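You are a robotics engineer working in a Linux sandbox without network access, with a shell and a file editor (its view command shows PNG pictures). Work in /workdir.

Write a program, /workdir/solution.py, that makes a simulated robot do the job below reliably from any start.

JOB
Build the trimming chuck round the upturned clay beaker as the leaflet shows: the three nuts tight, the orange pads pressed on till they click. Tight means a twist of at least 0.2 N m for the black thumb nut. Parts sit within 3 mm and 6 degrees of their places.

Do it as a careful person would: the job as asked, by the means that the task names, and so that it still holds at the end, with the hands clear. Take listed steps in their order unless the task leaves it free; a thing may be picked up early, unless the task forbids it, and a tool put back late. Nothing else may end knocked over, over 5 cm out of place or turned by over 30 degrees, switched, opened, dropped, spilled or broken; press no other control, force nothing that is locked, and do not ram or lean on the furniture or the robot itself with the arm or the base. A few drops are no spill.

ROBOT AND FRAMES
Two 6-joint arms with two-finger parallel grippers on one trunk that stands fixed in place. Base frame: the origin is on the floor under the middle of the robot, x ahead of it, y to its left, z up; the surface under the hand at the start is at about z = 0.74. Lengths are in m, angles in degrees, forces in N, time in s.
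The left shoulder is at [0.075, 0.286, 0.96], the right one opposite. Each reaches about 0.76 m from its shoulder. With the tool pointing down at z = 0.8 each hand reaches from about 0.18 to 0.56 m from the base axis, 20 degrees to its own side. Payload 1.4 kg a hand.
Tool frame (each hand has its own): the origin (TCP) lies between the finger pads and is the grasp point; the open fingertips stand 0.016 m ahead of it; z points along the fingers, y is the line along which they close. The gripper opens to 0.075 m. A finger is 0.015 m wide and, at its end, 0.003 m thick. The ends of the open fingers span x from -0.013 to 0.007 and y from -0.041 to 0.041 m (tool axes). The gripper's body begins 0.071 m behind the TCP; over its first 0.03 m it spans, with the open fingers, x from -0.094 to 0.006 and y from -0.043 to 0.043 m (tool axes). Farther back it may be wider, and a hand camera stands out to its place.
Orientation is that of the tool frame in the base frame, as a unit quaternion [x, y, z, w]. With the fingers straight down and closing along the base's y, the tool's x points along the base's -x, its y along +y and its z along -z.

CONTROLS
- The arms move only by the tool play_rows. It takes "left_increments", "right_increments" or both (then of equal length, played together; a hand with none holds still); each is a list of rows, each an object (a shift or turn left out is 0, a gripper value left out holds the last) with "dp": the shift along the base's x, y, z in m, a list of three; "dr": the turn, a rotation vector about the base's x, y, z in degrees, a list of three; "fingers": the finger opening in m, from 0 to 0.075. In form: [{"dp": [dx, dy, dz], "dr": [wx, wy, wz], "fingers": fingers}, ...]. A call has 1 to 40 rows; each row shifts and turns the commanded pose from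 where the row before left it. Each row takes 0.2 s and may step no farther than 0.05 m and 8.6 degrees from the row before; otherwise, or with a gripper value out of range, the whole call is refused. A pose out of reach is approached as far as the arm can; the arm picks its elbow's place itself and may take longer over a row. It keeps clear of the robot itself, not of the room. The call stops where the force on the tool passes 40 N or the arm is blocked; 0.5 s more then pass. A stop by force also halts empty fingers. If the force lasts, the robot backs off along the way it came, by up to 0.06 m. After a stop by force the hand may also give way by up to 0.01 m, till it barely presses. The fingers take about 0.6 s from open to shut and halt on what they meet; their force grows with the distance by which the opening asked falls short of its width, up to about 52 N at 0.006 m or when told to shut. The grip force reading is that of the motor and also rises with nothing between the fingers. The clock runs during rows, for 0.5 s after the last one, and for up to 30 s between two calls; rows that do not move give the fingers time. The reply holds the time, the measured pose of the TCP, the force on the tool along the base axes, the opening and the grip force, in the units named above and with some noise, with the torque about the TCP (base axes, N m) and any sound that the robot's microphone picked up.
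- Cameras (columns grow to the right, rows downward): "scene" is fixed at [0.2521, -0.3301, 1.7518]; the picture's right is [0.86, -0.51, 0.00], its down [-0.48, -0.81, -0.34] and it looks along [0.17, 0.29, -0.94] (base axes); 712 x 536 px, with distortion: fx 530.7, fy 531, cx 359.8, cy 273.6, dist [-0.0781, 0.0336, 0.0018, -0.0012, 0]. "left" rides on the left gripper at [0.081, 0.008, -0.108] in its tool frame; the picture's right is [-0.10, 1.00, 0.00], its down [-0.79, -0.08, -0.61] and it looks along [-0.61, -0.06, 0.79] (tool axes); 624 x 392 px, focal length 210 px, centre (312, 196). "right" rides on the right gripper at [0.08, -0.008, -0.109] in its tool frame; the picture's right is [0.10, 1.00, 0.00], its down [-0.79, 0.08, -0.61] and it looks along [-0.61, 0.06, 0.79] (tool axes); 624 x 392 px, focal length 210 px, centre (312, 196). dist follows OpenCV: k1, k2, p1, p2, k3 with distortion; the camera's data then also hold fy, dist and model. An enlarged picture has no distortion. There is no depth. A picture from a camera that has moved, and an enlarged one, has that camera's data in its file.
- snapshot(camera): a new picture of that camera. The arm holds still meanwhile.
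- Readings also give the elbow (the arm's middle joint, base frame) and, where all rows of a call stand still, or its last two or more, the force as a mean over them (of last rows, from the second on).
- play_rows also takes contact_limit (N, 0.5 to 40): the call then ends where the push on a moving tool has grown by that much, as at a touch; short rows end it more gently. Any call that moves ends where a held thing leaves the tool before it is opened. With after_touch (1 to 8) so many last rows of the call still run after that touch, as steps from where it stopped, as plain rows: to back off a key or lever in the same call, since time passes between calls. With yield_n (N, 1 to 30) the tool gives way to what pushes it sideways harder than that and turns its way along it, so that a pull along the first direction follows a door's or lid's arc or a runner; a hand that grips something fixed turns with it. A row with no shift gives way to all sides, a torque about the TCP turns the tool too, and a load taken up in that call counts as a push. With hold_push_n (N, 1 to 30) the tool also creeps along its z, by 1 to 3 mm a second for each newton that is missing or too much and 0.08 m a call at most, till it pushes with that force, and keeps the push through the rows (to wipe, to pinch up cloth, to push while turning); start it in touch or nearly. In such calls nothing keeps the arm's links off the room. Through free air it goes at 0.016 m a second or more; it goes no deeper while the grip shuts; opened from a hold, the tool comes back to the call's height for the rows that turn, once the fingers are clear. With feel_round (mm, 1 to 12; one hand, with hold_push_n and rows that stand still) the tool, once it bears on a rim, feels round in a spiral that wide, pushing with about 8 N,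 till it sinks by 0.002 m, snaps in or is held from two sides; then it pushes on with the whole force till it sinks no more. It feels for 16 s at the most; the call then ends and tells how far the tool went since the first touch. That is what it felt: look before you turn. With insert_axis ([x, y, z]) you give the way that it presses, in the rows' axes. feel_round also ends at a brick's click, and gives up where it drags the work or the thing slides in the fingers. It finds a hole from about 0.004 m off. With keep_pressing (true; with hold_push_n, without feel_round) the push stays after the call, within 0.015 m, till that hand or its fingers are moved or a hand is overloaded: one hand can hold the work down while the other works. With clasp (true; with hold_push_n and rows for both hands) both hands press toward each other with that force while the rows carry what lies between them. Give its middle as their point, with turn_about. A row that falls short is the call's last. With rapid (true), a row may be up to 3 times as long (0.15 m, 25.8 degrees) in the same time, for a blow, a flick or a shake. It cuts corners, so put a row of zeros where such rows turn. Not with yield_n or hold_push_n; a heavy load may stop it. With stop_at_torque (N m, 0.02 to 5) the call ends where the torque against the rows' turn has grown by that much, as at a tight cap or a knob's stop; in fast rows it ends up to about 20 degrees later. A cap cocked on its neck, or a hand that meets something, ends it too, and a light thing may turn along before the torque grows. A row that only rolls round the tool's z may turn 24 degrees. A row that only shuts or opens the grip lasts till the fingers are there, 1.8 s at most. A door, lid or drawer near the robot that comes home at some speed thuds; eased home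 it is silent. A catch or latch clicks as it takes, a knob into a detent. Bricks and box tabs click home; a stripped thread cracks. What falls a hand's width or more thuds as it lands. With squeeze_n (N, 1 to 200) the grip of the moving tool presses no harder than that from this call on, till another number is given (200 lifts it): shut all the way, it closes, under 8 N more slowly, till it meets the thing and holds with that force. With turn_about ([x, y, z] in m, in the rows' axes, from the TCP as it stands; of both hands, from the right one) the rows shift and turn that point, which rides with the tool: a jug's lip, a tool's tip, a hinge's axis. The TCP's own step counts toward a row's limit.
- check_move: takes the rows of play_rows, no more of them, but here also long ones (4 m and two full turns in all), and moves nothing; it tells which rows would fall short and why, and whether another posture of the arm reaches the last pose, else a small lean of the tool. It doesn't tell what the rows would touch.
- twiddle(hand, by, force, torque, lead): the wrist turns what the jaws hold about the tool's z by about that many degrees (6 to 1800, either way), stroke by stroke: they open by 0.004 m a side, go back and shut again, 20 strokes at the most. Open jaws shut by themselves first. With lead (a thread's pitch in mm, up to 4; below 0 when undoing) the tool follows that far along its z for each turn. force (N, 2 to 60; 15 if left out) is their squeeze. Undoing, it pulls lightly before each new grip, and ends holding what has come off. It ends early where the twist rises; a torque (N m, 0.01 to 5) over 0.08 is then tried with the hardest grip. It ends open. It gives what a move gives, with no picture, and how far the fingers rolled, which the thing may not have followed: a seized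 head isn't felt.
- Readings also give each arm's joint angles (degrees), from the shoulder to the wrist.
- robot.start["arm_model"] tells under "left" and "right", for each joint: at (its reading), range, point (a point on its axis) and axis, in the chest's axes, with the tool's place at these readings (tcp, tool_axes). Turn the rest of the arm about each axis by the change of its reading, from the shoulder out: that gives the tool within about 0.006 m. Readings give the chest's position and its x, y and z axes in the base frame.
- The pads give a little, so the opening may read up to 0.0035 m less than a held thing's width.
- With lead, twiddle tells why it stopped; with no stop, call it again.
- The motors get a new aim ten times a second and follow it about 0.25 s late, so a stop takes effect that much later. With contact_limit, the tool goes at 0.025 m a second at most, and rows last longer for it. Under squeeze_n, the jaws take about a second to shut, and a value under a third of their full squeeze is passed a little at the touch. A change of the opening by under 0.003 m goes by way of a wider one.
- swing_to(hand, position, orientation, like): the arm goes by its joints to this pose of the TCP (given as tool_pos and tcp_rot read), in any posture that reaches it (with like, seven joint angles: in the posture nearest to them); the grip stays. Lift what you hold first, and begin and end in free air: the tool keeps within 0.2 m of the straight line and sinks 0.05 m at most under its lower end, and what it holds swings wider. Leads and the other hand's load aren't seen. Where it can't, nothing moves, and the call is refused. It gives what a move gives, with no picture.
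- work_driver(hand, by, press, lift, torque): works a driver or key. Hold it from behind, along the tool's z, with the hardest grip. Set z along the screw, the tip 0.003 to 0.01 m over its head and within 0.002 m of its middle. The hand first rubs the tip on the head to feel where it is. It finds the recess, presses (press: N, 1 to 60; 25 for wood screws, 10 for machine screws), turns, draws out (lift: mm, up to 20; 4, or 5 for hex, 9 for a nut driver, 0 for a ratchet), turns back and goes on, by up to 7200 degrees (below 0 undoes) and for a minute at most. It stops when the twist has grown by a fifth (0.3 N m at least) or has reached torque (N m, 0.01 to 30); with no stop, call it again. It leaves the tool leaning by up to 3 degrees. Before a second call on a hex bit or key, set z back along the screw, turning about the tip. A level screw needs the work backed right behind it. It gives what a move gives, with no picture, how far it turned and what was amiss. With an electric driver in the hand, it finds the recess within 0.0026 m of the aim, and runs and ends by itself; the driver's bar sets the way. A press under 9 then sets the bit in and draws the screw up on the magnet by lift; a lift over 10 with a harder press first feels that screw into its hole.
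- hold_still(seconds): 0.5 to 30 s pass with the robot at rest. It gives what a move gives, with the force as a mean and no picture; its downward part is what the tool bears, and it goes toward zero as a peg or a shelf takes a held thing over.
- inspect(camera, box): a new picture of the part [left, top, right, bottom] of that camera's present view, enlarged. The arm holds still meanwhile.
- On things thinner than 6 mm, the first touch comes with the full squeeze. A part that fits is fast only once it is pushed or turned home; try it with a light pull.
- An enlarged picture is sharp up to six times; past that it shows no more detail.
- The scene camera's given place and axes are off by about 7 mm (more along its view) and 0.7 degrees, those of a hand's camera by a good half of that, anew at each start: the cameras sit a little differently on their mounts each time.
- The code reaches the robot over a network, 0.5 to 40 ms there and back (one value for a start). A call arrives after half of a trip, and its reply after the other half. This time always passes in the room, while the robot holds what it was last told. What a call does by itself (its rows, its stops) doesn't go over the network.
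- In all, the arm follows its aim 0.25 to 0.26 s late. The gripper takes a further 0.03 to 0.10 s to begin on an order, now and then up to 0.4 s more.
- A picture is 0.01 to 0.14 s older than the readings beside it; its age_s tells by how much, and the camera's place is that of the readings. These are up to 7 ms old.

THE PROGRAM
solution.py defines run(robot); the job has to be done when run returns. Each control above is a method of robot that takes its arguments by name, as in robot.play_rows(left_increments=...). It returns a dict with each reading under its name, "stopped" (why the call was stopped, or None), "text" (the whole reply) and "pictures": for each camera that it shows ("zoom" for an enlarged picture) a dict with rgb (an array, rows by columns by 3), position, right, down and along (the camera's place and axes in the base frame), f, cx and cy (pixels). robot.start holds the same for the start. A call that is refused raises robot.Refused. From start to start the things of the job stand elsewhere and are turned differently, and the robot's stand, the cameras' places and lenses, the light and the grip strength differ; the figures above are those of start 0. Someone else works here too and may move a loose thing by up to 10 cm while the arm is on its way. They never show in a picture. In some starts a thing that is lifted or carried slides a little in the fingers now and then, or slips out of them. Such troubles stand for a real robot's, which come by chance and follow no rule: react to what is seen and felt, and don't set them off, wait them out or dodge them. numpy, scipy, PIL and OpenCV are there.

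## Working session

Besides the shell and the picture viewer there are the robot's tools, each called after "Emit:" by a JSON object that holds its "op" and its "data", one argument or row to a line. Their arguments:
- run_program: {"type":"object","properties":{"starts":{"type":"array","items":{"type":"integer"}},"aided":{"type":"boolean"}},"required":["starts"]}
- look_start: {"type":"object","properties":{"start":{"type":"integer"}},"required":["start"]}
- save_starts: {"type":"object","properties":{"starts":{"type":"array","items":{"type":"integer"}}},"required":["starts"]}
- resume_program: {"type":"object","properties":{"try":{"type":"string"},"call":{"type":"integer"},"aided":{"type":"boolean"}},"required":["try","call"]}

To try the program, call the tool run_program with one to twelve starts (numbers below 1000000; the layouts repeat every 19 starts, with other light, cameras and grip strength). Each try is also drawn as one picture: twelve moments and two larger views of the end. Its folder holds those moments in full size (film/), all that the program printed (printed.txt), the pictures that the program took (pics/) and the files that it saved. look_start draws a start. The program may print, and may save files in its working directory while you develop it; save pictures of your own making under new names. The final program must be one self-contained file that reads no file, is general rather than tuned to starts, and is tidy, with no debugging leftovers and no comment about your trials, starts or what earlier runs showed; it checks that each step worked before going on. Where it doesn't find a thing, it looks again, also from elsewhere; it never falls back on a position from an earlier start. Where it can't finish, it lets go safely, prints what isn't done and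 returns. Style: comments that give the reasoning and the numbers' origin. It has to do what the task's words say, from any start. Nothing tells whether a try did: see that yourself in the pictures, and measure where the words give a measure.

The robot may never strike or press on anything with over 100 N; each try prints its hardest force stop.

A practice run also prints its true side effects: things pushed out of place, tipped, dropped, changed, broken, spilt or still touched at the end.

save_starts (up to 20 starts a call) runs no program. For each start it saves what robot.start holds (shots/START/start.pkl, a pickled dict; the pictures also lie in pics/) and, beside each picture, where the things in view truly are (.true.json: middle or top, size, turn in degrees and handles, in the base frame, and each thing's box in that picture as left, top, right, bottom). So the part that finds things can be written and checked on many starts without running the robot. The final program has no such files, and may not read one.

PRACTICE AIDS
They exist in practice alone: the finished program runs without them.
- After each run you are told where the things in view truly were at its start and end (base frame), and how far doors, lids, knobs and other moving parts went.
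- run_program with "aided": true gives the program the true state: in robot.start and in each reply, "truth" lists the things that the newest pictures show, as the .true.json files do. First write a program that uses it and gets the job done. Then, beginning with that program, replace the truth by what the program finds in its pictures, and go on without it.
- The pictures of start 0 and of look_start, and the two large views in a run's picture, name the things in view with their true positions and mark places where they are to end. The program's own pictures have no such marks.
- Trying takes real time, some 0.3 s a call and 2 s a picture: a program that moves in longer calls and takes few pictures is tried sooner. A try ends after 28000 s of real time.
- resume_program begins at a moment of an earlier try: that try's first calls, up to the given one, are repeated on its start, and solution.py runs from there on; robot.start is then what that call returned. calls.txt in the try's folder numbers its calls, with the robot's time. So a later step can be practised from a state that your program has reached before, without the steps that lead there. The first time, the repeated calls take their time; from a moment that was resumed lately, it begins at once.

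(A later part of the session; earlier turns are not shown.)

```bash
cd /workdir; cat src/50_room.py; sed -n 1,260p src/70_moves.py
```

```text
# ---------------------------------------------------------------- keeping clear of things

class Relief:
    """Heights of all that stands on the table, swollen sideways by a series of margins."""

    CELL = 2 * MM
    CORNER = np.array([-0.3, -0.9])     # the map covers what the two arms can reach
    CELLS = (650, 950)
    LAYERS = 14

    def __init__(self, ground, things):
        height = ground.copy()
        for thing in things:
            points = carry(thing.pose, part_skin(thing.kind, 1.5 * MM))
            np.maximum.at(height.ravel(), self.cells(points), points[:, 2])
        layers = [height]
        for i in range(1, self.LAYERS):     # crosses and squares in turn add up to an octagon
            shape = cv2.MORPH_CROSS if i % 2 else cv2.MORPH_RECT
            layers.append(cv2.dilate(layers[-1], cv2.getStructuringElement(shape, (3, 3))))
        self.layers = np.stack(layers).reshape(self.LAYERS, -1)

    @classmethod
    def cells(cls, points):
        index = ((points[..., :2] - cls.CORNER) / cls.CELL + 0.5).astype(int)
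        return np.ravel_multi_index(np.moveaxis(index, -1, 0), cls.CELLS, mode="clip")

    @classmethod
    def places(cls):
        return np.moveaxis(np.indices(cls.CELLS), 0, -1) * cls.CELL + cls.CORNER

    @classmethod
    def bare(cls, arms):
        """The table, and the beam that carries the arms with the berth the controller gives it."""
        x, y = np.moveaxis(cls.places() - np.mean([arm.error[:2] for arm in arms], 0), -1, 0)
        return np.where((x < 0.16) & (np.abs(y) < 0.447), 0.9, TABLE).astype(np.float32)

    def clearance(self, points):
        """Sideways room (m) of each set of points; below zero where they touch something."""
        cells, heights = self.cells(points), points[..., 2]
        sets, close = np.nonzero(self.layers[-1, cells] > heights)
        free = (self.layers[:, cells[sets, close]] <= heights[sets, close]).sum(0)
        layers = np.full(len(points), self.LAYERS)
        np.minimum.at(layers, sets, free)
        return (layers - 1) * self.CELL


def outline(arm, poses, opening=None, load=None):
    """Points on the hand, wrist, forearm and a held load, for each tool pose.

    They are lowered by what a tilt of two degrees can do, so that the margin under the
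    gripper's body is wider than that under the fingertips.
    """
    poses = np.asarray(poses)
    local = arm.skin(opening)
    if load is not None:
        local = np.r_[local, load]
    points = local @ poses[:, :3, :3].transpose(0, 2, 1) + poses[:, None, :3, 3]
    points[..., 2] -= 0.5 * MM + 0.035 * norm(local)
    across = arm.linkage.solve(poses)[2][:, 1, None] * 0.04     # half the width of the links
    spine = spread_along(arm.linkage.limb(poses)[:, 1:], 9) - 0.045 * UP
    return np.concatenate([points, spine, spine + across, spine - across], 1)


def spread_along(corners, count):
    """Points along each line that joins the corners, count to a piece."""
    shares = np.linspace(0, 1, count)[:, None]
    points = corners[:, :-1, None] * (1 - shares) + corners[:, 1:, None] * shares
    return points.reshape(len(corners), -1, 3)


def beads(arm, poses):
    """Centres of balls, some 5 cm in radius, that together hold the arm at each pose."""
    poses = np.asarray(poses)
    hand = np.r_[corners((-70, -10), (-25, 25), [-75]), [(-10, 0, -15), (-44, 0, -120), (70, 0, -120)]] * MM
    return np.concatenate([spread_along(arm.linkage.limb(poses), 6),
                           hand @ poses[:, :3, :3].transpose(0, 2, 1) + poses[:, None, :3, 3]], 1)


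def berth(arm, poses, other, other_poses=()):
    """Room (m) between the arm at each pose and the other, where that is and is about to be."""
    theirs = beads(other, [other.pose, *other_poses]).reshape(-1, 3)
    between_them = beads(arm, poses)[:, :, None] - theirs
    return norm(between_them).min((1, 2)) - 0.10


def pulled_in(arm, poses, spare=8 * MM):
    """The poses drawn toward the arm's base as far as needed to leave it some spare reach."""
    poses = np.array(poses)
    for _ in range(4):
        short = np.maximum(spare - arm.linkage.solve(arm.roughly_as_read(poses))[3], 0)
        poses[:, :2, 3] -= unit(poses[:, :2, 3] - arm.linkage.base[:2]) * short[:, None]
    return poses


def sweep(arm, start, end, step):
    """Poses from start to end, swinging level round the arm's base."""
    def polar(pose):
        bearing, radius = arm.bearing(pose[:3, 3])
        azimuth = azimuth_of(pose)
        lean = rot(-UP * azimuth) @ pose[:3, :3]
        return np.array([bearing, radius, pose[2, 3], bearing + wrap(azimuth - bearing)]), lean

    (first, lean), (last, final_lean) = polar(start), polar(end)
    change, turn = last - first, rotvec(final_lean @ lean.T)
    length = norm(change[:3] * [max(first[1], last[1]), 1, 1])
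    count = int(max(length / step, np.hypot(change[3], norm(turn)) / (7.5 * DEG))) + 1
    poses = []
    for share in np.arange(1, count + 1) / count:
        bearing, radius, height, azimuth = first + share * change
        position = arm.linkage.base + [radius * np.cos(bearing), radius * np.sin(bearing), height]
        poses.append(frame(position, rot(UP * azimuth) @ rot(turn * share) @ lean))
    return pulled_in(arm, poses)


def unwind(arm, start, end, step):
    """The same with each joint turning evenly, which is less level but keeps off the joints' stops."""
    first, last = arm.as_read(start), arm.as_read(end)
    change = arm.linkage.solve(last)[0] - arm.linkage.solve(first)[0]
    count = int(max(norm(change * [0.6, 0.5, 0.4, 0.2, 0.2, 0]) / step, norm(change) / (7.5 * DEG))) + 1
    readings = [arm.linkage.turned(first, change * (i + 1) / count) for i in range(count)]
    return [nudged(reading, arm.effect(reading) @ arm.error) for reading in readings]


def climb(arm, pose, clearance):
    """Poses that lead upward from a pose, swerving or leaning only where reach or room run out."""
    def ease(poses):
        return np.minimum(arm.room(poses), 8 * MM), np.minimum(clearance(poses), 12 * MM)

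    moves = np.array(list(itertools.product((-1, 0, 1), (-1, 0, 1), (0, 1), (-1, 0, 1))))
    worth = (3 * moves[:, 2] - 0.5 * norm(moves[:, [0, 1, 3]])) * MM - ~moves.any(1)
    (room,), (clear,) = ease([pose])
    for _ in range(40):
        options = [raised(pose, 15 * MM)]
        rooms, clears = ease(options)
        best = 0
        if rooms[0] < room or clears[0] < clear:
            options = [nudged(pose, np.r_[move[:3] * [7, 7, 12] * MM, pose[:3, 1] * move[3] * 3 * DEG])
                       for move in moves]
            rooms, clears = ease(options)
            allowed = (rooms >= min(room, 2 * MM)) & (clears >= min(clear, 4 * MM))
            best = np.where(allowed, worth + rooms + clears, -2).argmax()
        pose, room, clear = options[best], rooms[best], clears[best]
        yield pose


def route(arm, start, goal, relief, opening=None):
    """The lowest way up, across and down that keeps well clear of things, or None."""
    load = None if arm.held is None else carry(arm.grip, part_skin(arm.held.kind, 5 * MM))
    pace = 0.04 if load is None else 0.03

    def clearance(poses, under=0.0):
        return relief.clearance(outline(arm, poses, opening, load) - under * UP)

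    legs = [start], [goal]
    climbs = [climb(arm, leg[0], clearance) for leg in legs]
    for height in np.arange(min(start[2, 3], goal[2, 3]), 1.1, 15 * MM):
        for leg, onward in zip(legs, climbs):
            while leg[-1][2, 3] < height - 5 * MM and (pose := next(onward, None)) is not None:
                leg.append(pose)
        tops = [leg[-1] for leg in legs]
        swing = sweep if arm.room(sweep(arm, *tops, pace / 3)).min() >= 2 * MM else unwind
        across = swing(arm, *tops, pace / 3)
        # The arm trails its command and cuts corners, hence 15 mm under it and beside it.
        if clearance([tops[0], *across], 15 * MM).min() >= 15 * MM and arm.room(across).min() >= 2 * MM:
            return [*legs[0][1:], *swing(arm, *tops, pace), *legs[1][::-1]]
    return None


PITCHES = np.arange(-39, 67, 3) * DEG
TURN_STEP = 5 * DEG
AZIMUTHS = np.arange(72) * TURN_STEP


@functools.lru_cache(None)
def grip_table(kind, depth):
    """Tool poses on a part at the origin, for each pitch and azimuth."""
    return np.array([[grip_pose(kind, np.eye(4), azimuth, pitch, depth) for azimuth in AZIMUTHS]
                     for pitch in PITCHES])


def fallen_grips(kind, pose):
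    """Each (pitch, azimuth, depth) at which only the pads meet a lying part; the tool in its frame."""
    ahead = np.arctan2(pose[1, 2], pose[0, 2])
    hand, grips = hand_solids(round(GRIPS[kind][0] + 1.5), "left"), {}
    for pitch, azimuth, depth in itertools.product(PITCHES[::2], (ahead, ahead + np.pi),
                                                   [PLAIN, *LOW_GRIPS.get(kind, ())]):
        part = inverse(fallen_grip(kind, pose, azimuth, pitch, depth)) @ pose
        if all(solid.distance(carry(part, part_skin(kind, 1.5 * MM))).min() > 0 for solid in hand):
            grips[pitch, azimuth, depth] = inverse(part)
    return list(grips), np.reshape(list(grips.values()), (-1, 4, 4))


def awkwardness(arm, poses, relief, openings, rise=25 * MM, slack=0.0, view=True):
    """How awkward each tool pose is, to be reached from that far above (inf: impossible).

    A lean, a turned wrist, a stretched arm, a narrow gap and a blocked view each cost precision.
    """
    turn = wrap(azimuth_of(poses) - arm.bearing(poses[..., :3, 3])[0])
    pitch = np.arctan2(-poses[..., 2, 0], -poses[..., 2, 2])
    costs = np.abs(pitch - 12 * DEG) / (30 * DEG) + (turn / (70 * DEG)) ** 2
    possible = arm.linkage.room(poses) > -25 * MM
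    near = poses[possible]
    if len(near):
        above = near.copy()
        above[:, 2, 3] += rise
        room = np.minimum(arm.room(near), arm.room(above))
        extra = np.where(room < 2 * MM + slack, np.inf, 3 * np.exp(-np.abs(room) / (10 * MM)))
        reached = np.isfinite(extra)
        if reached.any():
            clear = np.min([relief.clearance(outline(arm, near[reached], o)) for o in openings], 0)
            extra[reached] += np.where(clear < MM + slack, np.inf, 6 * np.exp(-clear / (5 * MM)))
            sight = np.linspace(arm.mount[:3, 3], PAD_MIDDLE, 20)[:-3]
            sight = sight @ near[:, :3, :3].transpose(0, 2, 1) + near[:, None, :3, 3]
            extra += view * (relief.clearance(sight) < 8 * MM)
        costs[possible] += extra
    costs[~possible] = np.inf
    return costs


def grip_costs(arm, kind, place, relief, spare=7 * MM, lean=None, depth=PLAIN, **options):
    """The awkwardness of holding a part that stands (or leans) at place, for each pitch and azimuth."""
    openings = open_for(kind, spare), open_for(kind, 0)
    return awkwardness(arm, frame(place, lean) @ grip_table(kind, depth), relief, openings, **options)


class Carry:
    """The best way to take a part from one place to another, for each turn it may be given.

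    The pitch must be the same at both ends for the part to stay upright. Costs are
    tables by arm, pitch and azimuth; a round part may be turned by any amount.
    """

    def __init__(self, kind, here, there):
        turns = np.arange(len(AZIMUTHS))
        self.total = np.stack([here + np.roll(there, -turn, -1) for turn in turns])
        costs = self.total.min((1, 2, 3))
        self.turns = turns if kind == "slider" else np.full_like(turns, costs.argmin())
        self.costs = costs[self.turns]

    def choice(self, turn, arms):
        """The arm, the pitch, and the azimuths at the two ends."""
        turn = self.turns[turn]
        arm, pitch, azimuth = np.unravel_index(self.total[turn].argmin(), self.total.shape[1:])
        return arms[arm], PITCHES[pitch], AZIMUTHS[azimuth], AZIMUTHS[azimuth] + AZIMUTHS[turn]


def chained(first, second):
    """Costs of two carries in a row by total turn, and the first one's share of that turn."""
    table = np.stack([cost + np.roll(second, turn) for turn, cost in enumerate(first)])
    return table.min(0), table.argmin(0)


# ---------------------------------------------------------------- handling

REGRIP = 1.5    # what setting a part down on the way counts as, against awkwardness
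SHALLOW = 0.15  # and what each millimetre of a shallower grip does

RAKE_GAP = 6 * MM   # room between a rake and the part as it comes down

# One carry: the azimuths at which the part is taken and placed, and the pose it goes to.
Move = collections.namedtuple("Move", "cost thing arm pitch taken placed depth goal")


class Hands:
    """Both arms and the cameras at work on the things of one table."""

    def __init__(self, robot):
        self.robot = robot
        self.arms = [Arm(robot, "left"), Arm(robot, "right")]
        self.things = []
        self.eyes = Eyes(robot, self.arms, self.things)
        self.ground = np.full(Relief.CELLS, TABLE + TALLEST, np.float32)
        self.plate = self.bench = None
        self.ghosts = []    # parts as they will stand in the finished chuck
        self.dropped = []   # parts as they were when they slipped out
        self.last_move = None
        self.failed = []    # the moves that went wrong in the present step

    def other(self, arm):
        return self.arms[1 - self.arms.index(arm)]

    def loose(self, kind):
        return [thing for thing in self.things if thing.kind == kind and not thing.fitted]

    def relief(self, *without, extra=()):
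        absent = [*without, *(arm.held for arm in self.arms)]
        return Relief(self.ground, [*extra, *(thing for thing in self.things if thing not in absent)])

    def look(self, wanted, centre, radius, *arms, thorough=False):
        """Fit things to close-ups by these arms' cameras (None: the scene's).

        Tells whether the first thing was found and none of the others is plainly missing.
        """
        pictures = [self.eyes.shoot(arm, centre, radius) for arm in arms]
        shares = self.eyes.study(pictures, wanted, thorough=thorough)
        return shares[wanted[0]] is not None and all(s is None or s >= FOUND for s in shares.values())

    def find_again(self, thing, margin, *arms):
        """Look at one part, held or not, where it is believed to be."""
        holder = next((arm for arm in self.arms if arm.held is thing), None)
        middle = carry(holder.pose @ holder.grip if holder else thing.pose, thing.shape.middle)
        if not self.look([thing], middle, thing.shape.reach + margin, *arms):
            raise self.astray(thing, "is not where it should be")

    def astray(self, thing, how):
        """The trouble of a part that is not to be had; what looked like it is trusted less from now on."""
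        self.eyes.mirages.append(Thing(thing.kind, thing.pose))
        return Trouble(f"the {thing.kind} {how}")

    # ------------------------------------------------------------ getting about

    def aloft(self, arm, bearing=None, pitch=10 * DEG):
        """A pose high and near the arm's base; without a bearing, well to its own side."""
        if bearing is None:
            bearing = 85 * DEG if arm.side == "left" else -85 * DEG
        place = arm.linkage.base + [0.26 * np.cos(bearing), 0.26 * np.sin(bearing), 1.0]
        return frame(place, tool_axes(bearing, pitch))

    def make_room(self, arm, way):
        """Send the other arm aside if it stands in this one's way."""
        other = self.other(arm)
        if berth(arm, way, other).min() < min(0.035, berth(arm, [arm.pose], other)[0] - MM):
            self.travel(other, self.aloft(other, 40 * DEG if other.side == "left" else -40 * DEG))

    def travel(self, arm, goal, opening=None):
        """Go to a pose by a clear way."""
        relief = self.relief()
        width = arm.opening if opening is None else max(opening, arm.opening)
        way = route(arm, arm.pose, goal, relief, width)
        if way is None:
            middle = self.aloft(arm, arm.bearing(arm.pose[:3, 3])[0])
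            legs = [route(arm, *ends, relief, width) for ends in ((arm.pose, middle), (middle, goal))]
            if None in legs:
                raise Trouble(f"the {arm.side} arm finds no clear way")
            way = legs[0] + legs[1]
        self.make_room(arm, way)
        arm.follow(way, opening)

    def take_post(self, worker, centre, lowest):
        """Bring the idle hand's camera to where it sees the work across the worker's own view.

        Returns the idle arm, or None (the scene camera) if it has no such place.
        """
        arm = self.other(worker)
        own_view = unit((centre - self.eyes.camera(worker)[:3, 3]) * [1, 1, 0])
        poses = [arm.pose]
        for way, rise, distance, aside in itertools.product(
                np.arange(0, 360, 12) * DEG, np.array([22, 35, 50]) * DEG, (0.23, 0.3, 0.4, 0.5),
                np.array([-30, 0, 30]) * DEG):
            eye = centre + distance * rot(UP * way) @ [-np.cos(rise), 0, np.sin(rise)]
            # 22 degrees off the tool's axis the view passes well beyond the fingertips.
            axes = tool_axes(way + aside, 68 * DEG - rise)
            poses.append(frame(eye - axes @ arm.mount[:3, 3], axes))
        relief, poses = self.relief(), np.array(poses)
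        for allowed in (lambda: arm.linkage.room(poses) > 25 * MM,
                        lambda: berth(arm, poses, worker, [lowest]) > 0.05,
                        lambda: relief.clearance(outline(arm, poses, WIDE_OPEN) - 0.02 * UP) > 0.02):
            poses = poses[allowed()]
            if not len(poses):
                return None
        cameras = poses @ arm.mount
        sight = centre - cameras[:, :3, 3]
        moves = norm(poses[:, :3, 3] - arm.pose[:3, 3])
        costs = (1.5 * (unit(sight * [1, 1, 0]) @ own_view) ** 2 + norm(sight) / 0.3
                 + 0.4 * (moves > MM) + 0.3 * moves + 6 * (1 - (unit(sight) * cameras[:, :3, 2]).sum(1)))
        blockers = [(worker.solids(), worker.pose, 3 * MM)]
        blockers += [(t.shape.solids, t.pose, -0.3 * MM) for t in self.things
                     if t is not worker.held and norm(t.place - centre) < 0.25]
        points = centre + corners((-0.012, 0, 0.012), (-0.012, 0, 0.012), (0, 0.006))

        def cost_with_view(i):
            own = [(arm.solids(WIDE_OPEN)[:9], poses[i], 3 * MM)]
            return costs[i] + 4 * hidden(points, cameras[i, :3, 3], blockers + own).mean()

        for i in sorted(np.argsort(costs)[:60], key=cost_with_view)[:6]:
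            if moves[i] < MM:
                return arm
            way = route(arm, arm.pose, poses[i], relief, WIDE_OPEN)
            if way and berth(arm, way, worker).min() > min(0.02, berth(arm, [arm.pose], worker)[0] - MM):
                arm.follow(way, WIDE_OPEN)
                return arm
        return None

    # ------------------------------------------------------------ taking stock

    def face(self, arm, aside):
        """Hold a hand aloft, looking that far to its own side of the plate (None: out of the way)."""
        if aside is None:
            return self.travel(arm, self.aloft(arm), WIDE_OPEN)
        ahead = np.clip(arm.bearing(self.plate.place)[0], -1, 1) if self.plate else 0.0
        bearing = ahead + (aside if arm.side == "left" else -aside)
        self.travel(arm, self.aloft(arm, bearing, 30 * DEG), WIDE_OPEN)

    def face_both(self, aside):
        for arm in self.arms:
            self.face(arm, aside)

    def anchor(self):
        """Find the plate; as first seen it fixes the frame that cameras and arms are fitted into."""
        for aside, least in ((None, 0.55), (0.0, 0.55), (40 * DEG, FOUND), (None, FOUND)):
            self.face_both(aside)
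            Overview(self.eyes).find("plate", least, [])
            if self.things:
                self.plate = self.things[0]
                self.plate.spread, self.plate.fitted = None, True
                self.look([self.plate], self.plate.place, 0.13, None)
                return
        raise Trouble("the plate is nowhere to be seen")

    def missing(self):
        """The kinds of which not all are accounted for."""
        return [kind for kind in KIT if sum(thing.kind == kind for thing in self.things) < KIT[kind]]

    def survey(self):
        """Find every loose part afresh, and how high other things may stand.

        The scene camera looks with the arms aside and with them ahead, as each hides some of
        the table. The hands' cameras add views from the side. Doubtful fits are taken last.
        """
        def overview(arm=None):
            view = Overview(self.eyes, arm)
            if disturbed:   # what has been moved, or has rolled, is still near the rest
                view.reachable &= self.on_table(view.places, 0.2)
            elif arm is None:
                self.eyes.laid_out.append(view.picture.tone)
            return view

        def map_clutter(view):
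            hulls.append(view.clutter())
            self.ground = np.maximum(np.min(hulls, 0), Relief.bare(self.arms))

        def take_in(arm, least):
            view = overview(arm)
            for kind in self.missing():
                view.find(kind, least, hints[kind])
            map_clutter(view)

        self.face_both(None)
        hulls, disturbed = [], self.bench is not None
        hints = {kind: [thing.pose for thing in self.loose(kind) if not thing.fallen] for kind in KIT}
        for thing, ghost in itertools.product(self.dropped, self.ghosts):
            if ghost.kind == thing.kind and apart(ghost.pose, thing.pose) < 0.03:
                hints[thing.kind].append(ghost.pose)    # it may have dropped into its seat
        self.things[:] = [thing for thing in self.things if thing.fitted]
        take_in(None, SURE)
        self.face_both(0.0)
        take_in(None, SURE)
        registered = [arm for arm in self.arms if self.register(arm)]
        for arm in registered:
            take_in(arm, SURE)
            self.face(arm, 40 * DEG)
            take_in(arm, SURE)
        for least in (0.55, FOUND):
            for aside in (None, 0.0):
                if disturbed and self.missing():
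                    self.face_both(aside)
                    view = overview()
                    self.hunt(view, least + 0.1)
                    map_clutter(view)
            for aside, arm in itertools.product((20 * DEG, -20 * DEG, None), self.arms):
                if self.missing():
                    self.face(arm, aside)
                    take_in(arm if arm in registered and aside else None, least)
        if not disturbed:   # between the parts as they were laid out there is surely table
            self.bench = ConvexHull([thing.place[:2] for thing in self.things], qhull_options="QJ")

    def hunt(self, view, least):
        """Seek what is missing, however it may lie, wherever the scene camera shows something new.

        From above alone, lying and leaning look much alike, so a hand's camera has the last word.
        """
        def quality(thing, learn=False):
            weight = self.eyes.trust(thing) * (1 if thing.spread is STANDING else 0.88)
            self.things.append(thing)
            share = self.eyes.study(pictures, [thing], learn)[thing] or 0
            self.things.pop()
            return share * weight

        leads = [(*lead, kind) for kind in self.missing() if kind in GRIPS for lead in view.leads(kind)]
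        for promise, picture, poses, kind in sorted(leads, key=by_score, reverse=True)[:5]:
            centre = carry(poses[0], SHAPES[kind].middle)
            taken = any(norm(thing.middle - centre) < 12 * MM for thing in self.things)
            if promise < GONE or taken or kind not in self.missing():
                continue
            near, far = sorted(self.arms, key=lambda arm: arm.bearing(centre)[1])
            arm = self.take_post(far, centre, far.pose) or self.take_post(near, centre, near.pose)
            pictures = [picture, self.eyes.shoot(arm, centre, SHAPES[kind].reach + 25 * MM)]
            thing = max((Thing(kind, pose, spread) for pose in poses for spread in (STANDING, TUMBLED)),
                        key=quality)
            loose = thing.spread is TUMBLED  # DEV
            if quality(thing, learn=True) > least:
                self.things.append(thing)
                view.strike(thing)
            print("  hunted", kind, thing in self.things, "loose" * loose, np.round(thing.middle, 3), round(tilt(thing.pose) / DEG), round(np.arctan2(thing.pose[1, 2], thing.pose[0, 2]) / DEG), round(self.eyes.last[1][thing] or 0, 2))  # DEV

    def check_table(self):
        """Notice if a loose part has been moved, before an arm can run into it."""
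        for thing in self.things:
            if not thing.fitted and thing.kind != "rod" and self.eyes.in_view(thing.middle, thing.shape.reach):
                picture = self.eyes.shoot(None, thing.middle, thing.shape.reach + 10 * MM)
                share = self.eyes.study([picture], [thing], learn=False)[thing]
                if share is not None and share < GONE and thing.watched:
                    raise Trouble(f"the {thing.kind} has been moved")
                thing.watched |= (share or 0) > SURE

    def register(self, arm):
        """Tie an arm to the plate; its camera is first tied to its fingers."""
        for rise in (0, 20 * MM, 40 * MM):
            if rise:
                arm.glide(raised(arm.pose, 20 * MM))
```

```bash
cd /workdir; sed -n 260,620p src/70_moves.py
```

```text
                arm.glide(raised(arm.pose, 20 * MM))
            arm.calibrated = arm.calibrated or self.eyes.calibrate(arm)
            if arm.calibrated and self.look([self.plate], self.plate.place, 0.14, arm, None, thorough=True):
                return True
        return False

    # ------------------------------------------------------------ picking up and setting down

    def dislike(self, pitch, azimuth):
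        """By arm: the extra cost of grips like those that went wrong, so that the next try differs."""
        extra = np.zeros((len(self.arms), *np.broadcast(pitch, azimuth).shape))
        for move in self.failed:
            for used in {move.taken, move.placed} - {None}:
                unlike = np.hypot((pitch - move.pitch) / (15 * DEG), wrap(azimuth - used) / (35 * DEG))
                extra[self.arms.index(move.arm)] += 0.5 * np.exp(-unlike ** 2)
        return extra

    def costs(self, kind, place, relief, **options):
        """The awkwardness of holding a part at a place, by arm, pitch and azimuth."""
        costs = [grip_costs(arm, kind, place, relief, **options) for arm in self.arms]
        return costs + self.dislike(PITCHES[:, None], AZIMUTHS)

    def tool_costs(self, kind, tools, relief, spare=7 * MM, **options):
        """The same by arm for any tool poses."""
        openings = open_for(kind, spare), open_for(kind, 0)
        return np.array([awkwardness(arm, tools, relief, openings, **options) for arm in self.arms])

    def costs_at(self, kind, goal, relief, onward=(), **options):
        """The same for letting go of it at a goal, and at that goal's shifts onward."""
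        lean = goal[:3, :3] @ rot(-UP * heading(goal))
        return np.max([self.costs(kind, goal[:3, 3] + shift, relief, spare=RELEASE, lean=lean, **options)
                       for shift in (0, *onward)], 0)

    def spare_spots(self, thing, relief, count=8):
        """Empty places on the table, the handiest for the two arms first."""
        height = relief.layers[0].reshape(relief.CELLS)
        room = ndimage.distance_transform_edt(height < TABLE + MM)[::5, ::5] * relief.CELL
        places = relief.places()[::5, ::5]
        radius = thing.shape.reach if thing.fallen else np.abs(np.array(thing.shape.bounds)[:, :2]).max()
        distances = np.array([arm.bearing(places)[1] for arm in self.arms])
        costs = (np.abs(distances - 0.38).max(0) + 0.3 * norm(places - self.plate.place[:2])
                 - np.minimum(room, radius + 0.05))
        costs[(room < radius + 0.022) | (distances.min(0) > 0.55) | ~self.on_table(places)] = np.inf
        spots = []
        while len(spots) < count and np.isfinite(costs.min()):
            spots.append(np.r_[places.reshape(-1, 2)[costs.argmin()], TABLE])
            costs[norm(places - spots[-1][:2]) < 0.05] = np.inf
        return spots

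    def stands(self, thing, relief):
        """Where a part can be stood aside: a rod in an empty hole of the rack, others on the table."""
        if thing.kind != "rod":
            return self.spare_spots(thing, relief)
        holes = [rack.pose @ hole for rack in self.loose("rack") for hole in RACK_HOLES]
        rods = [rod for rod in self.loose("rod") if rod is not thing]
        return [hole[:3, 3] for hole in holes if all(apart(hole, rod.pose) > 0.02 for rod in rods)]

    def on_table(self, places, margin=0.04):
        sides = self.bench.equations
        return (places[..., :2] @ sides[:, :2].T + sides[:, 2]).max(-1) < margin

    def plan(self, thing, goal, rise, onward=()):
        """The next move toward a goal that is entered from that far above.

        Where no one grip suits both ends, the part goes by way of a spare spot, where
        it can change hands and pitch and be turned.
        """
        kind, relief = thing.kind, self.relief(thing)
        if thing.fallen:
            ends = [thing.pose]
            if kind == "pin":   # it is the same either way up
                ends.append(thing.pose @ frame(UP * thing.shape.height, rot([np.pi, 0, 0])))
            move, thing.pose = min(((self.plan_fallen(thing, pose, goal, rise, relief), pose) for pose in ends),
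                                   key=lambda plan: plan[0].cost)
            return move
        turn = round(wrap(heading(goal) - heading(thing.pose)) / TURN_STEP) % len(AZIMUTHS)
        moves = []
        for depth in [PLAIN, *SHALLOW_GRIPS.get(kind, ())]:
            here = self.costs(kind, thing.place, relief, depth=depth)
            there = self.costs_at(kind, goal, relief, onward, rise=rise, depth=depth) + SHALLOW * sum(depth)
            direct = Carry(kind, here, there)
            moves.append(Move(direct.costs[turn], thing, *direct.choice(turn, self.arms), depth, goal))
            regrip = REGRIP * (4 if kind == "rod" else 1)     # a rod has to be threaded into the rack
            if moves[-1].cost <= here.min() + there.min() + regrip:
                continue
            for place in self.stands(thing, relief):
                spot = self.costs(kind, place, relief, slack=3 * MM, depth=depth)
                first, rest = Carry(kind, here, spot), Carry(kind, spot, there).costs
                rest = np.minimum(rest, chained(Carry(kind, spot, spot).costs, rest)[0] + REGRIP)
                total, share = (table[turn] for table in chained(first.costs, rest))
                pose = upright(*place, heading(thing.pose) + AZIMUTHS[share])
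                moves.append(Move(total + regrip, thing, *first.choice(share, self.arms), depth, pose))
        return min(moves, key=by_score)

    def plan_fallen(self, thing, pose, goal, rise, relief):
        """The same for a part that lies at pose.

        Taken with the fingers leaning toward its foot, it can be tipped upright without the hand
        getting level. Where no such grip is to be had, it is first laid down anew in the open.
        """
        kind, hinge, lying = thing.kind, unit(np.cross(UP, pose[:3, 2])), TOPPLED[thing.kind][0]
        grips, held = fallen_grips(kind, pose)
        pitches, azimuths, depths = zip(*grips)
        over = max(thing.overlap(pose @ held[0]) + 6 * MM, 25 * MM)
        here = self.tool_costs(kind, pose @ held, relief, 6 * MM, rise=over)
        here += self.dislike(np.array(pitches), np.array(azimuths))
        spins = np.array([upright(0, 0, 0, azimuth) for azimuth in AZIMUTHS[::2]])
        targets = [] if kind in SLANTS else [(goal, 0)]
        targets += [(frame(place), SLANTS.get(kind, 0)) for place in self.stands(thing, relief)[:4]]
        targets += [(frame(place), lying) for place in self.spare_spots(thing, relief, 4)]
        moves, onward = [Move(np.inf, thing, *[None] * 6)], np.full_like(here, np.inf)
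        for target, slant in targets:
            poses = target @ spins @ resting(kind, rot(hinge * (slant * DEG - tilt(pose))) @ pose[:3, :3])
            tools = poses @ held[:, None]
            if target is goal:
                there = self.tool_costs(kind, tools, relief, RELEASE, rise=rise)
                there[:, [depth != PLAIN for depth in depths]] = np.inf
            else:
                there = self.tool_costs(kind, tools, relief, rise=35 * MM, slack=2 * MM) + REGRIP
            if slant == lying:
                there += (there + onward[..., None]).min((0, 1))
            else:
                onward = np.minimum(onward, there.min(2))
            total = here[..., None] + there
            arm, grip, spin = np.unravel_index(total.argmin(), total.shape)
            moves.append(Move(total.min(), thing, self.arms[arm], pitches[grip], azimuths[grip],
                              None if slant else azimuth_of(tools[grip, spin]), depths[grip],
                              goal if target is goal else poses[spin]))
        return min(moves, key=by_score)

    def straddle(self, arm, thing, azimuth, pitch, depth=PLAIN, spare=7 * MM):
        """Bring the open fingers down on both sides of a part, looking at each stage."""
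        def grip(height=0.0):
            return raised(hold(thing.kind, thing.pose, azimuth, pitch, depth), height)

        hold = fallen_grip if thing.fallen else grip_pose
        clear = thing.overlap(grip())
        self.travel(arm, pulled_in(arm, [grip(clear + 25 * MM)])[0], open_for(thing.kind, spare))
        self.make_room(arm, [grip()])
        self.find_again(thing, 25 * MM, arm)
        arm.glide(grip(clear + 4 * MM))
        self.find_again(thing, 5 * MM, arm)
        arm.glide(grip())
        self.find_again(thing, 5 * MM, arm)
        if norm(gap(grip(), arm.pose)[:3]) > 1.2 * MM:
            arm.glide(grip())

    def grasp(self, move):
        arm, thing = move.arm, move.thing
        print("plan", thing.kind, round(move.cost, 2), arm.side, round(move.pitch / DEG), round(wrap(move.taken) / DEG), move.placed and round(wrap(move.placed) / DEG), "lying" * int(thing.fallen), move.depth, thing.place, move.goal[:3, 3])  # DEV
        width, tips, squeeze = GRIPS[thing.kind]
        self.last_move = move
        self.straddle(arm, thing, move.taken, move.pitch, move.depth)
        arm.set_fingers(0.0, squeeze_n=squeeze)
        if abs(arm.opening - width * MM) > 4.5 * MM:
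            raise self.astray(thing, "was not between the fingers")
        arm.heard_click = thing.watched = False
        arm.held, arm.grip, arm.grip_spread = thing, inverse(arm.pose) @ thing.pose, FRESH_GRIP
        arm.grip[1, 3] -= carry(arm.grip, UP * (tips + move.depth[0] + 4) * MM)[1]     # the jaws centre it

    def pick(self, move):
        arm, thing = move.arm, move.thing
        self.grasp(move)
        # What has rolled under the rim of the plate has to be drawn out before it is lifted.
        points = carry(thing.pose, thing.shape.points) - self.plate.place
        inmost = points[norm(points[:, :2]).argmin()]
        under = PLATE_RADIUS + 3 * MM - norm(inmost[:2])
        if thing.fallen and under > 0 and inmost[2] < -15 * MM:
            arm.glide(shifted(arm.pose, unit(inmost * [1, 1, 0]) * under + 2 * MM * UP))
        arm.glide(pulled_in(arm, [raised(arm.pose, 25 * MM)], 4 * MM)[0])
        self.check_hold(arm)

    def check_hold(self, arm, *watchers):
        """See how the part sits in the fingers now, as it may have slid."""
        thing = arm.held
        if arm.opening < (GRIPS[thing.kind][0] - 5) * MM:
            raise Trouble(f"the {thing.kind} has slipped out")
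        arm.grip_spread = FRESH_GRIP
        self.find_again(thing, 12 * MM, arm, *watchers)

    def holding(self, arm, pose, azimuth, height=0.0):
        """The tool pose that puts the held part over pose; a round one may face any way."""
        if arm.held.kind != "slider" and azimuth is not None:
            pose = pose @ upright(0, 0, 0, azimuth - azimuth_of(pose @ inverse(arm.grip)))
        return raised(pose @ inverse(arm.grip), height)

    def lower(self, arm, pose, azimuth, end, leg=6 * MM, give=3 * MM):
        """Bring the held part down to a height over pose, or until it bears.

        The arm is a spring of some 2 N/mm, so how far it stays behind its command tells the
        push better than the force reading does. The joints' friction alone can hold it back by
        3 mm, but then it keeps moving. Returns the height that the part got to.
        """
        def reached():
            return (arm.pose @ arm.grip)[2, 3] - pose[2, 3]

        height = reached() - max(arm.lag[2], 0)
        while height > end + 1e-6:
            heights, before = np.linspace(height, max(height - leg, end), 4)[1:], reached()
            height = heights[-1]
            if not arm.reach_for([self.holding(arm, pose, azimuth, h) for h in heights]):
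                raise Trouble(f"the {arm.side} arm was stopped with the {arm.held.kind}")
            if arm.lag[2] > give + 3 * MM * (before - reached() > 0.4 * leg):
                break
        return reached()

    def let_go(self, arm):
        """Take the push off, open the fingers a little and draw them up clear of the part."""
        thing = arm.held
        arm.play([nudged(arm.reading, np.r_[0, 0, -MM, 0, 0, 0])] * 2)
        thing.pose, thing.spread = arm.pose @ arm.grip, doubt(2, 2)
        arm.held = None
        under_collar = thing.kind == "rod" and carry(inverse(arm.grip), PAD_MIDDLE)[2] < ROD_COLLAR
        arm.set_fingers(open_for(thing.kind, RELEASE + 3.5 * MM * under_collar), squeeze_n=200)
        self.rise_from(arm, thing)

    def rise_from(self, arm, thing):
        arm.glide(pulled_in(arm, [raised(arm.pose, thing.overlap(arm.pose) + 12 * MM)], 3 * MM)[0])

    def set_down(self, arm, pose, azimuth):
        """Put the held part on the table."""
        thing = arm.held
        self.travel(arm, self.holding(arm, pose, azimuth, 30 * MM))
        self.check_hold(arm)
        arm.glide(self.holding(arm, pose, azimuth, 6 * MM))
        self.lower(arm, pose, azimuth, -12 * MM, leg=3 * MM, give=2.5 * MM)
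        self.let_go(arm)
        pose = nudged(pose, gap(thing.pose, pose) * [1, 1, 0, 0, 0, 1])
        if tilt(pose) < 45 * DEG:   # from a slant it has dropped onto its foot
            pose = upright(*pose[:2, 3], TABLE, heading(pose))
        thing.pose, thing.spread = pose, STANDING
        self.find_again(thing, 10 * MM, arm)

    def fetch(self, things, goal, rise, onward=()):
        """Get one of the parts in hand, held so that it can go to the goal; the last move."""
        for _ in range(5):
            move = min((self.plan(thing, goal, rise, onward) for thing in things), key=by_score)
            things = [move.thing]
            if np.isfinite(move.cost):
                self.pick(move)
                if move.goal is goal:
                    return move
                self.set_down(move.arm, move.goal, move.placed)
            elif self.takeable(move.thing):
                break
            else:
                self.free_up(move.thing)
        raise self.astray(things[0], "cannot be brought to its place")

    def put_aside(self, arm):
        """Stand the held part wherever that is easiest."""
        thing, relief = arm.held, self.relief()
        options = [upright(*place, azimuth) for place in self.stands(thing, relief) for azimuth in AZIMUTHS]
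        tools = np.array(options).reshape(-1, 4, 4) @ inverse(arm.grip)
        costs = awkwardness(arm, tools, relief, [open_for(thing.kind)], slack=3 * MM)
        if not np.isfinite(costs).any():
            raise Trouble(f"there is no place to put the {thing.kind}")
        self.set_down(arm, options[costs.argmin()], azimuth_of(tools[costs.argmin()]))

    # ------------------------------------------------------------ parts that no hand can take

    def takeable(self, thing, *without, extra=()):
        relief = self.relief(thing, *without, extra=extra)
        if thing.fallen:
            tools = thing.pose @ fallen_grips(thing.kind, thing.pose)[1]
            return np.isfinite(self.tool_costs(thing.kind, tools, relief, 6 * MM)).any()
        return np.isfinite(self.costs(thing.kind, thing.place, relief, slack=MM)).any()

    def carry_off(self, thing):
        """Carry a part to a spare spot that the finished chuck leaves open; whether that can be done."""
        here = self.costs(thing.kind, thing.place, self.relief(thing))
        later, moves = self.relief(thing, extra=self.ghosts), []
        for place in self.spare_spots(thing, later) if np.isfinite(here.min()) else ():
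            way = Carry(thing.kind, here, self.costs(thing.kind, place, later, slack=3 * MM))
            turn = way.costs.argmin()
            pose = upright(*place, heading(thing.pose) + AZIMUTHS[turn])
            moves.append(Move(way.costs[turn], thing, *way.choice(turn, self.arms), PLAIN, pose))
        move = min(moves, key=by_score, default=None)
        if move is None or not np.isfinite(move.cost):
            return False
        self.pick(move)
        self.set_down(move.arm, move.goal, move.placed)
        return True

    def free_up(self, thing, later=()):
        """See to it that a part can be taken, even once the later things stand in the chuck."""
        for _ in range(4):
            if self.takeable(thing, extra=later):
                return
            neighbours = [other for other in self.things if other.kind not in ("rack", "rod")
                          and not other.fitted and not other.fallen and 0 < apart(other.pose, thing.pose) < 0.2]
            moved = not thing.fallen and (self.carry_off(thing) or self.rake(thing, later))
            if not (moved or any(self.takeable(thing, other) and self.carry_off(other) for other in neighbours)):
                break
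        raise self.astray(thing, "is where no hand can take it")

    def rake_ways(self, thing, later):
        """Clear ways to push a part, as (awkwardness of taking it afterwards, angle, shifts)."""
        relief, ahead = self.relief(thing), self.relief(thing, extra=later)
        body = carry(thing.pose, part_skin(thing.kind, 5 * MM)) + MM * UP
        for angle, length in itertools.product(AZIMUTHS[::2], (0.03, 0.055, 0.08)):
            shifts = np.outer(np.linspace(-RAKE_GAP, length, 8), rot(UP * angle)[:, 0])
            end = thing.place + shifts[-1]
            if self.on_table(end) and relief.clearance(body + shifts[1:, None]).min() > 7 * MM:
                # Where one push is not enough, it should at least bring the part nearer.
                then = min(self.costs(thing.kind, end, ahead, slack=4 * MM).min(),
                           100 * min(arm.bearing(end)[1] for arm in self.arms))
                yield then + 40 * length, angle, shifts

    def rake(self, thing, later):
        """Draw a part toward where it can be taken; whether there is a way to.

        A slider held on its side is a hook that reaches 5 cm beyond the fingers, and the hand
        is then rolled so that its camera no longer keeps it from leaning.
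        """
        rakes = [other for other in self.loose("slider") if other is not thing and self.takeable(other)]
        relief, best = self.relief(thing), (np.inf,)
        for then, angle, shifts in sorted(self.rake_ways(thing, later), key=by_score) if rakes else ():
            for slope in np.arange(15, 166, 15) * DEG if then + 6 < best[0] else ():
                pose = rake_pose(thing, angle, slope)
                if relief.clearance(carry(pose, part_skin("slider", 5 * MM)) + shifts[:, None]).min() > 5 * MM:
                    hold = self.costs_at("slider", shifted(pose, shifts[0]), relief, [shifts[-1] - shifts[0]],
                                         rise=40 * MM, slack=4 * MM)
                    cost = then + hold[:, PITCHES < 46 * DEG].min()     # as it can be taken off the table
                    if cost < best[0]:
                        best = cost, angle, slope, shifts
        if best[0] == np.inf:
            return False
        cost, angle, slope, shifts = best
        print("push", thing.kind, thing.place, round(cost, 1), round(angle / DEG), round(slope / DEG), shifts[-1] / MM)  # DEV
        start = shifted(rake_pose(thing, angle, slope), shifts[0])
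        arm = self.fetch(rakes, start, 40 * MM, [shifts[-1] - shifts[0]]).arm

        def beside(shift, height=0.0):
            pose = self.holding(arm, shifted(rake_pose(thing, angle, slope), shift), None, height)
            return pulled_in(arm, [pose], 2 * MM)[0]

        self.travel(arm, beside(shifts[0], 40 * MM))
        self.check_hold(arm)
        for height in (15 * MM, 0.0):
            self.find_again(thing, 40 * MM, arm)
            arm.glide(beside(shifts[0], height))
        self.find_again(thing, 40 * MM, arm)
        arm.glide(beside(shifts[-1]), 4 * MM)
        print("   pushed", np.round(arm.lag[:3] / MM, 1), arm.force)  # DEV
        for height in (0.0, 40 * MM):
            arm.glide(beside(shifts[-1] + shifts[0], height))
        thing.pose, thing.spread = shifted(thing.pose, shifts[-1]), doubt((8, 8, 0.2), (0.1, 0.1, 15))
        thing.watched = False
        self.find_again(thing, 35 * MM, arm)
        self.put_aside(arm)
        return True
```

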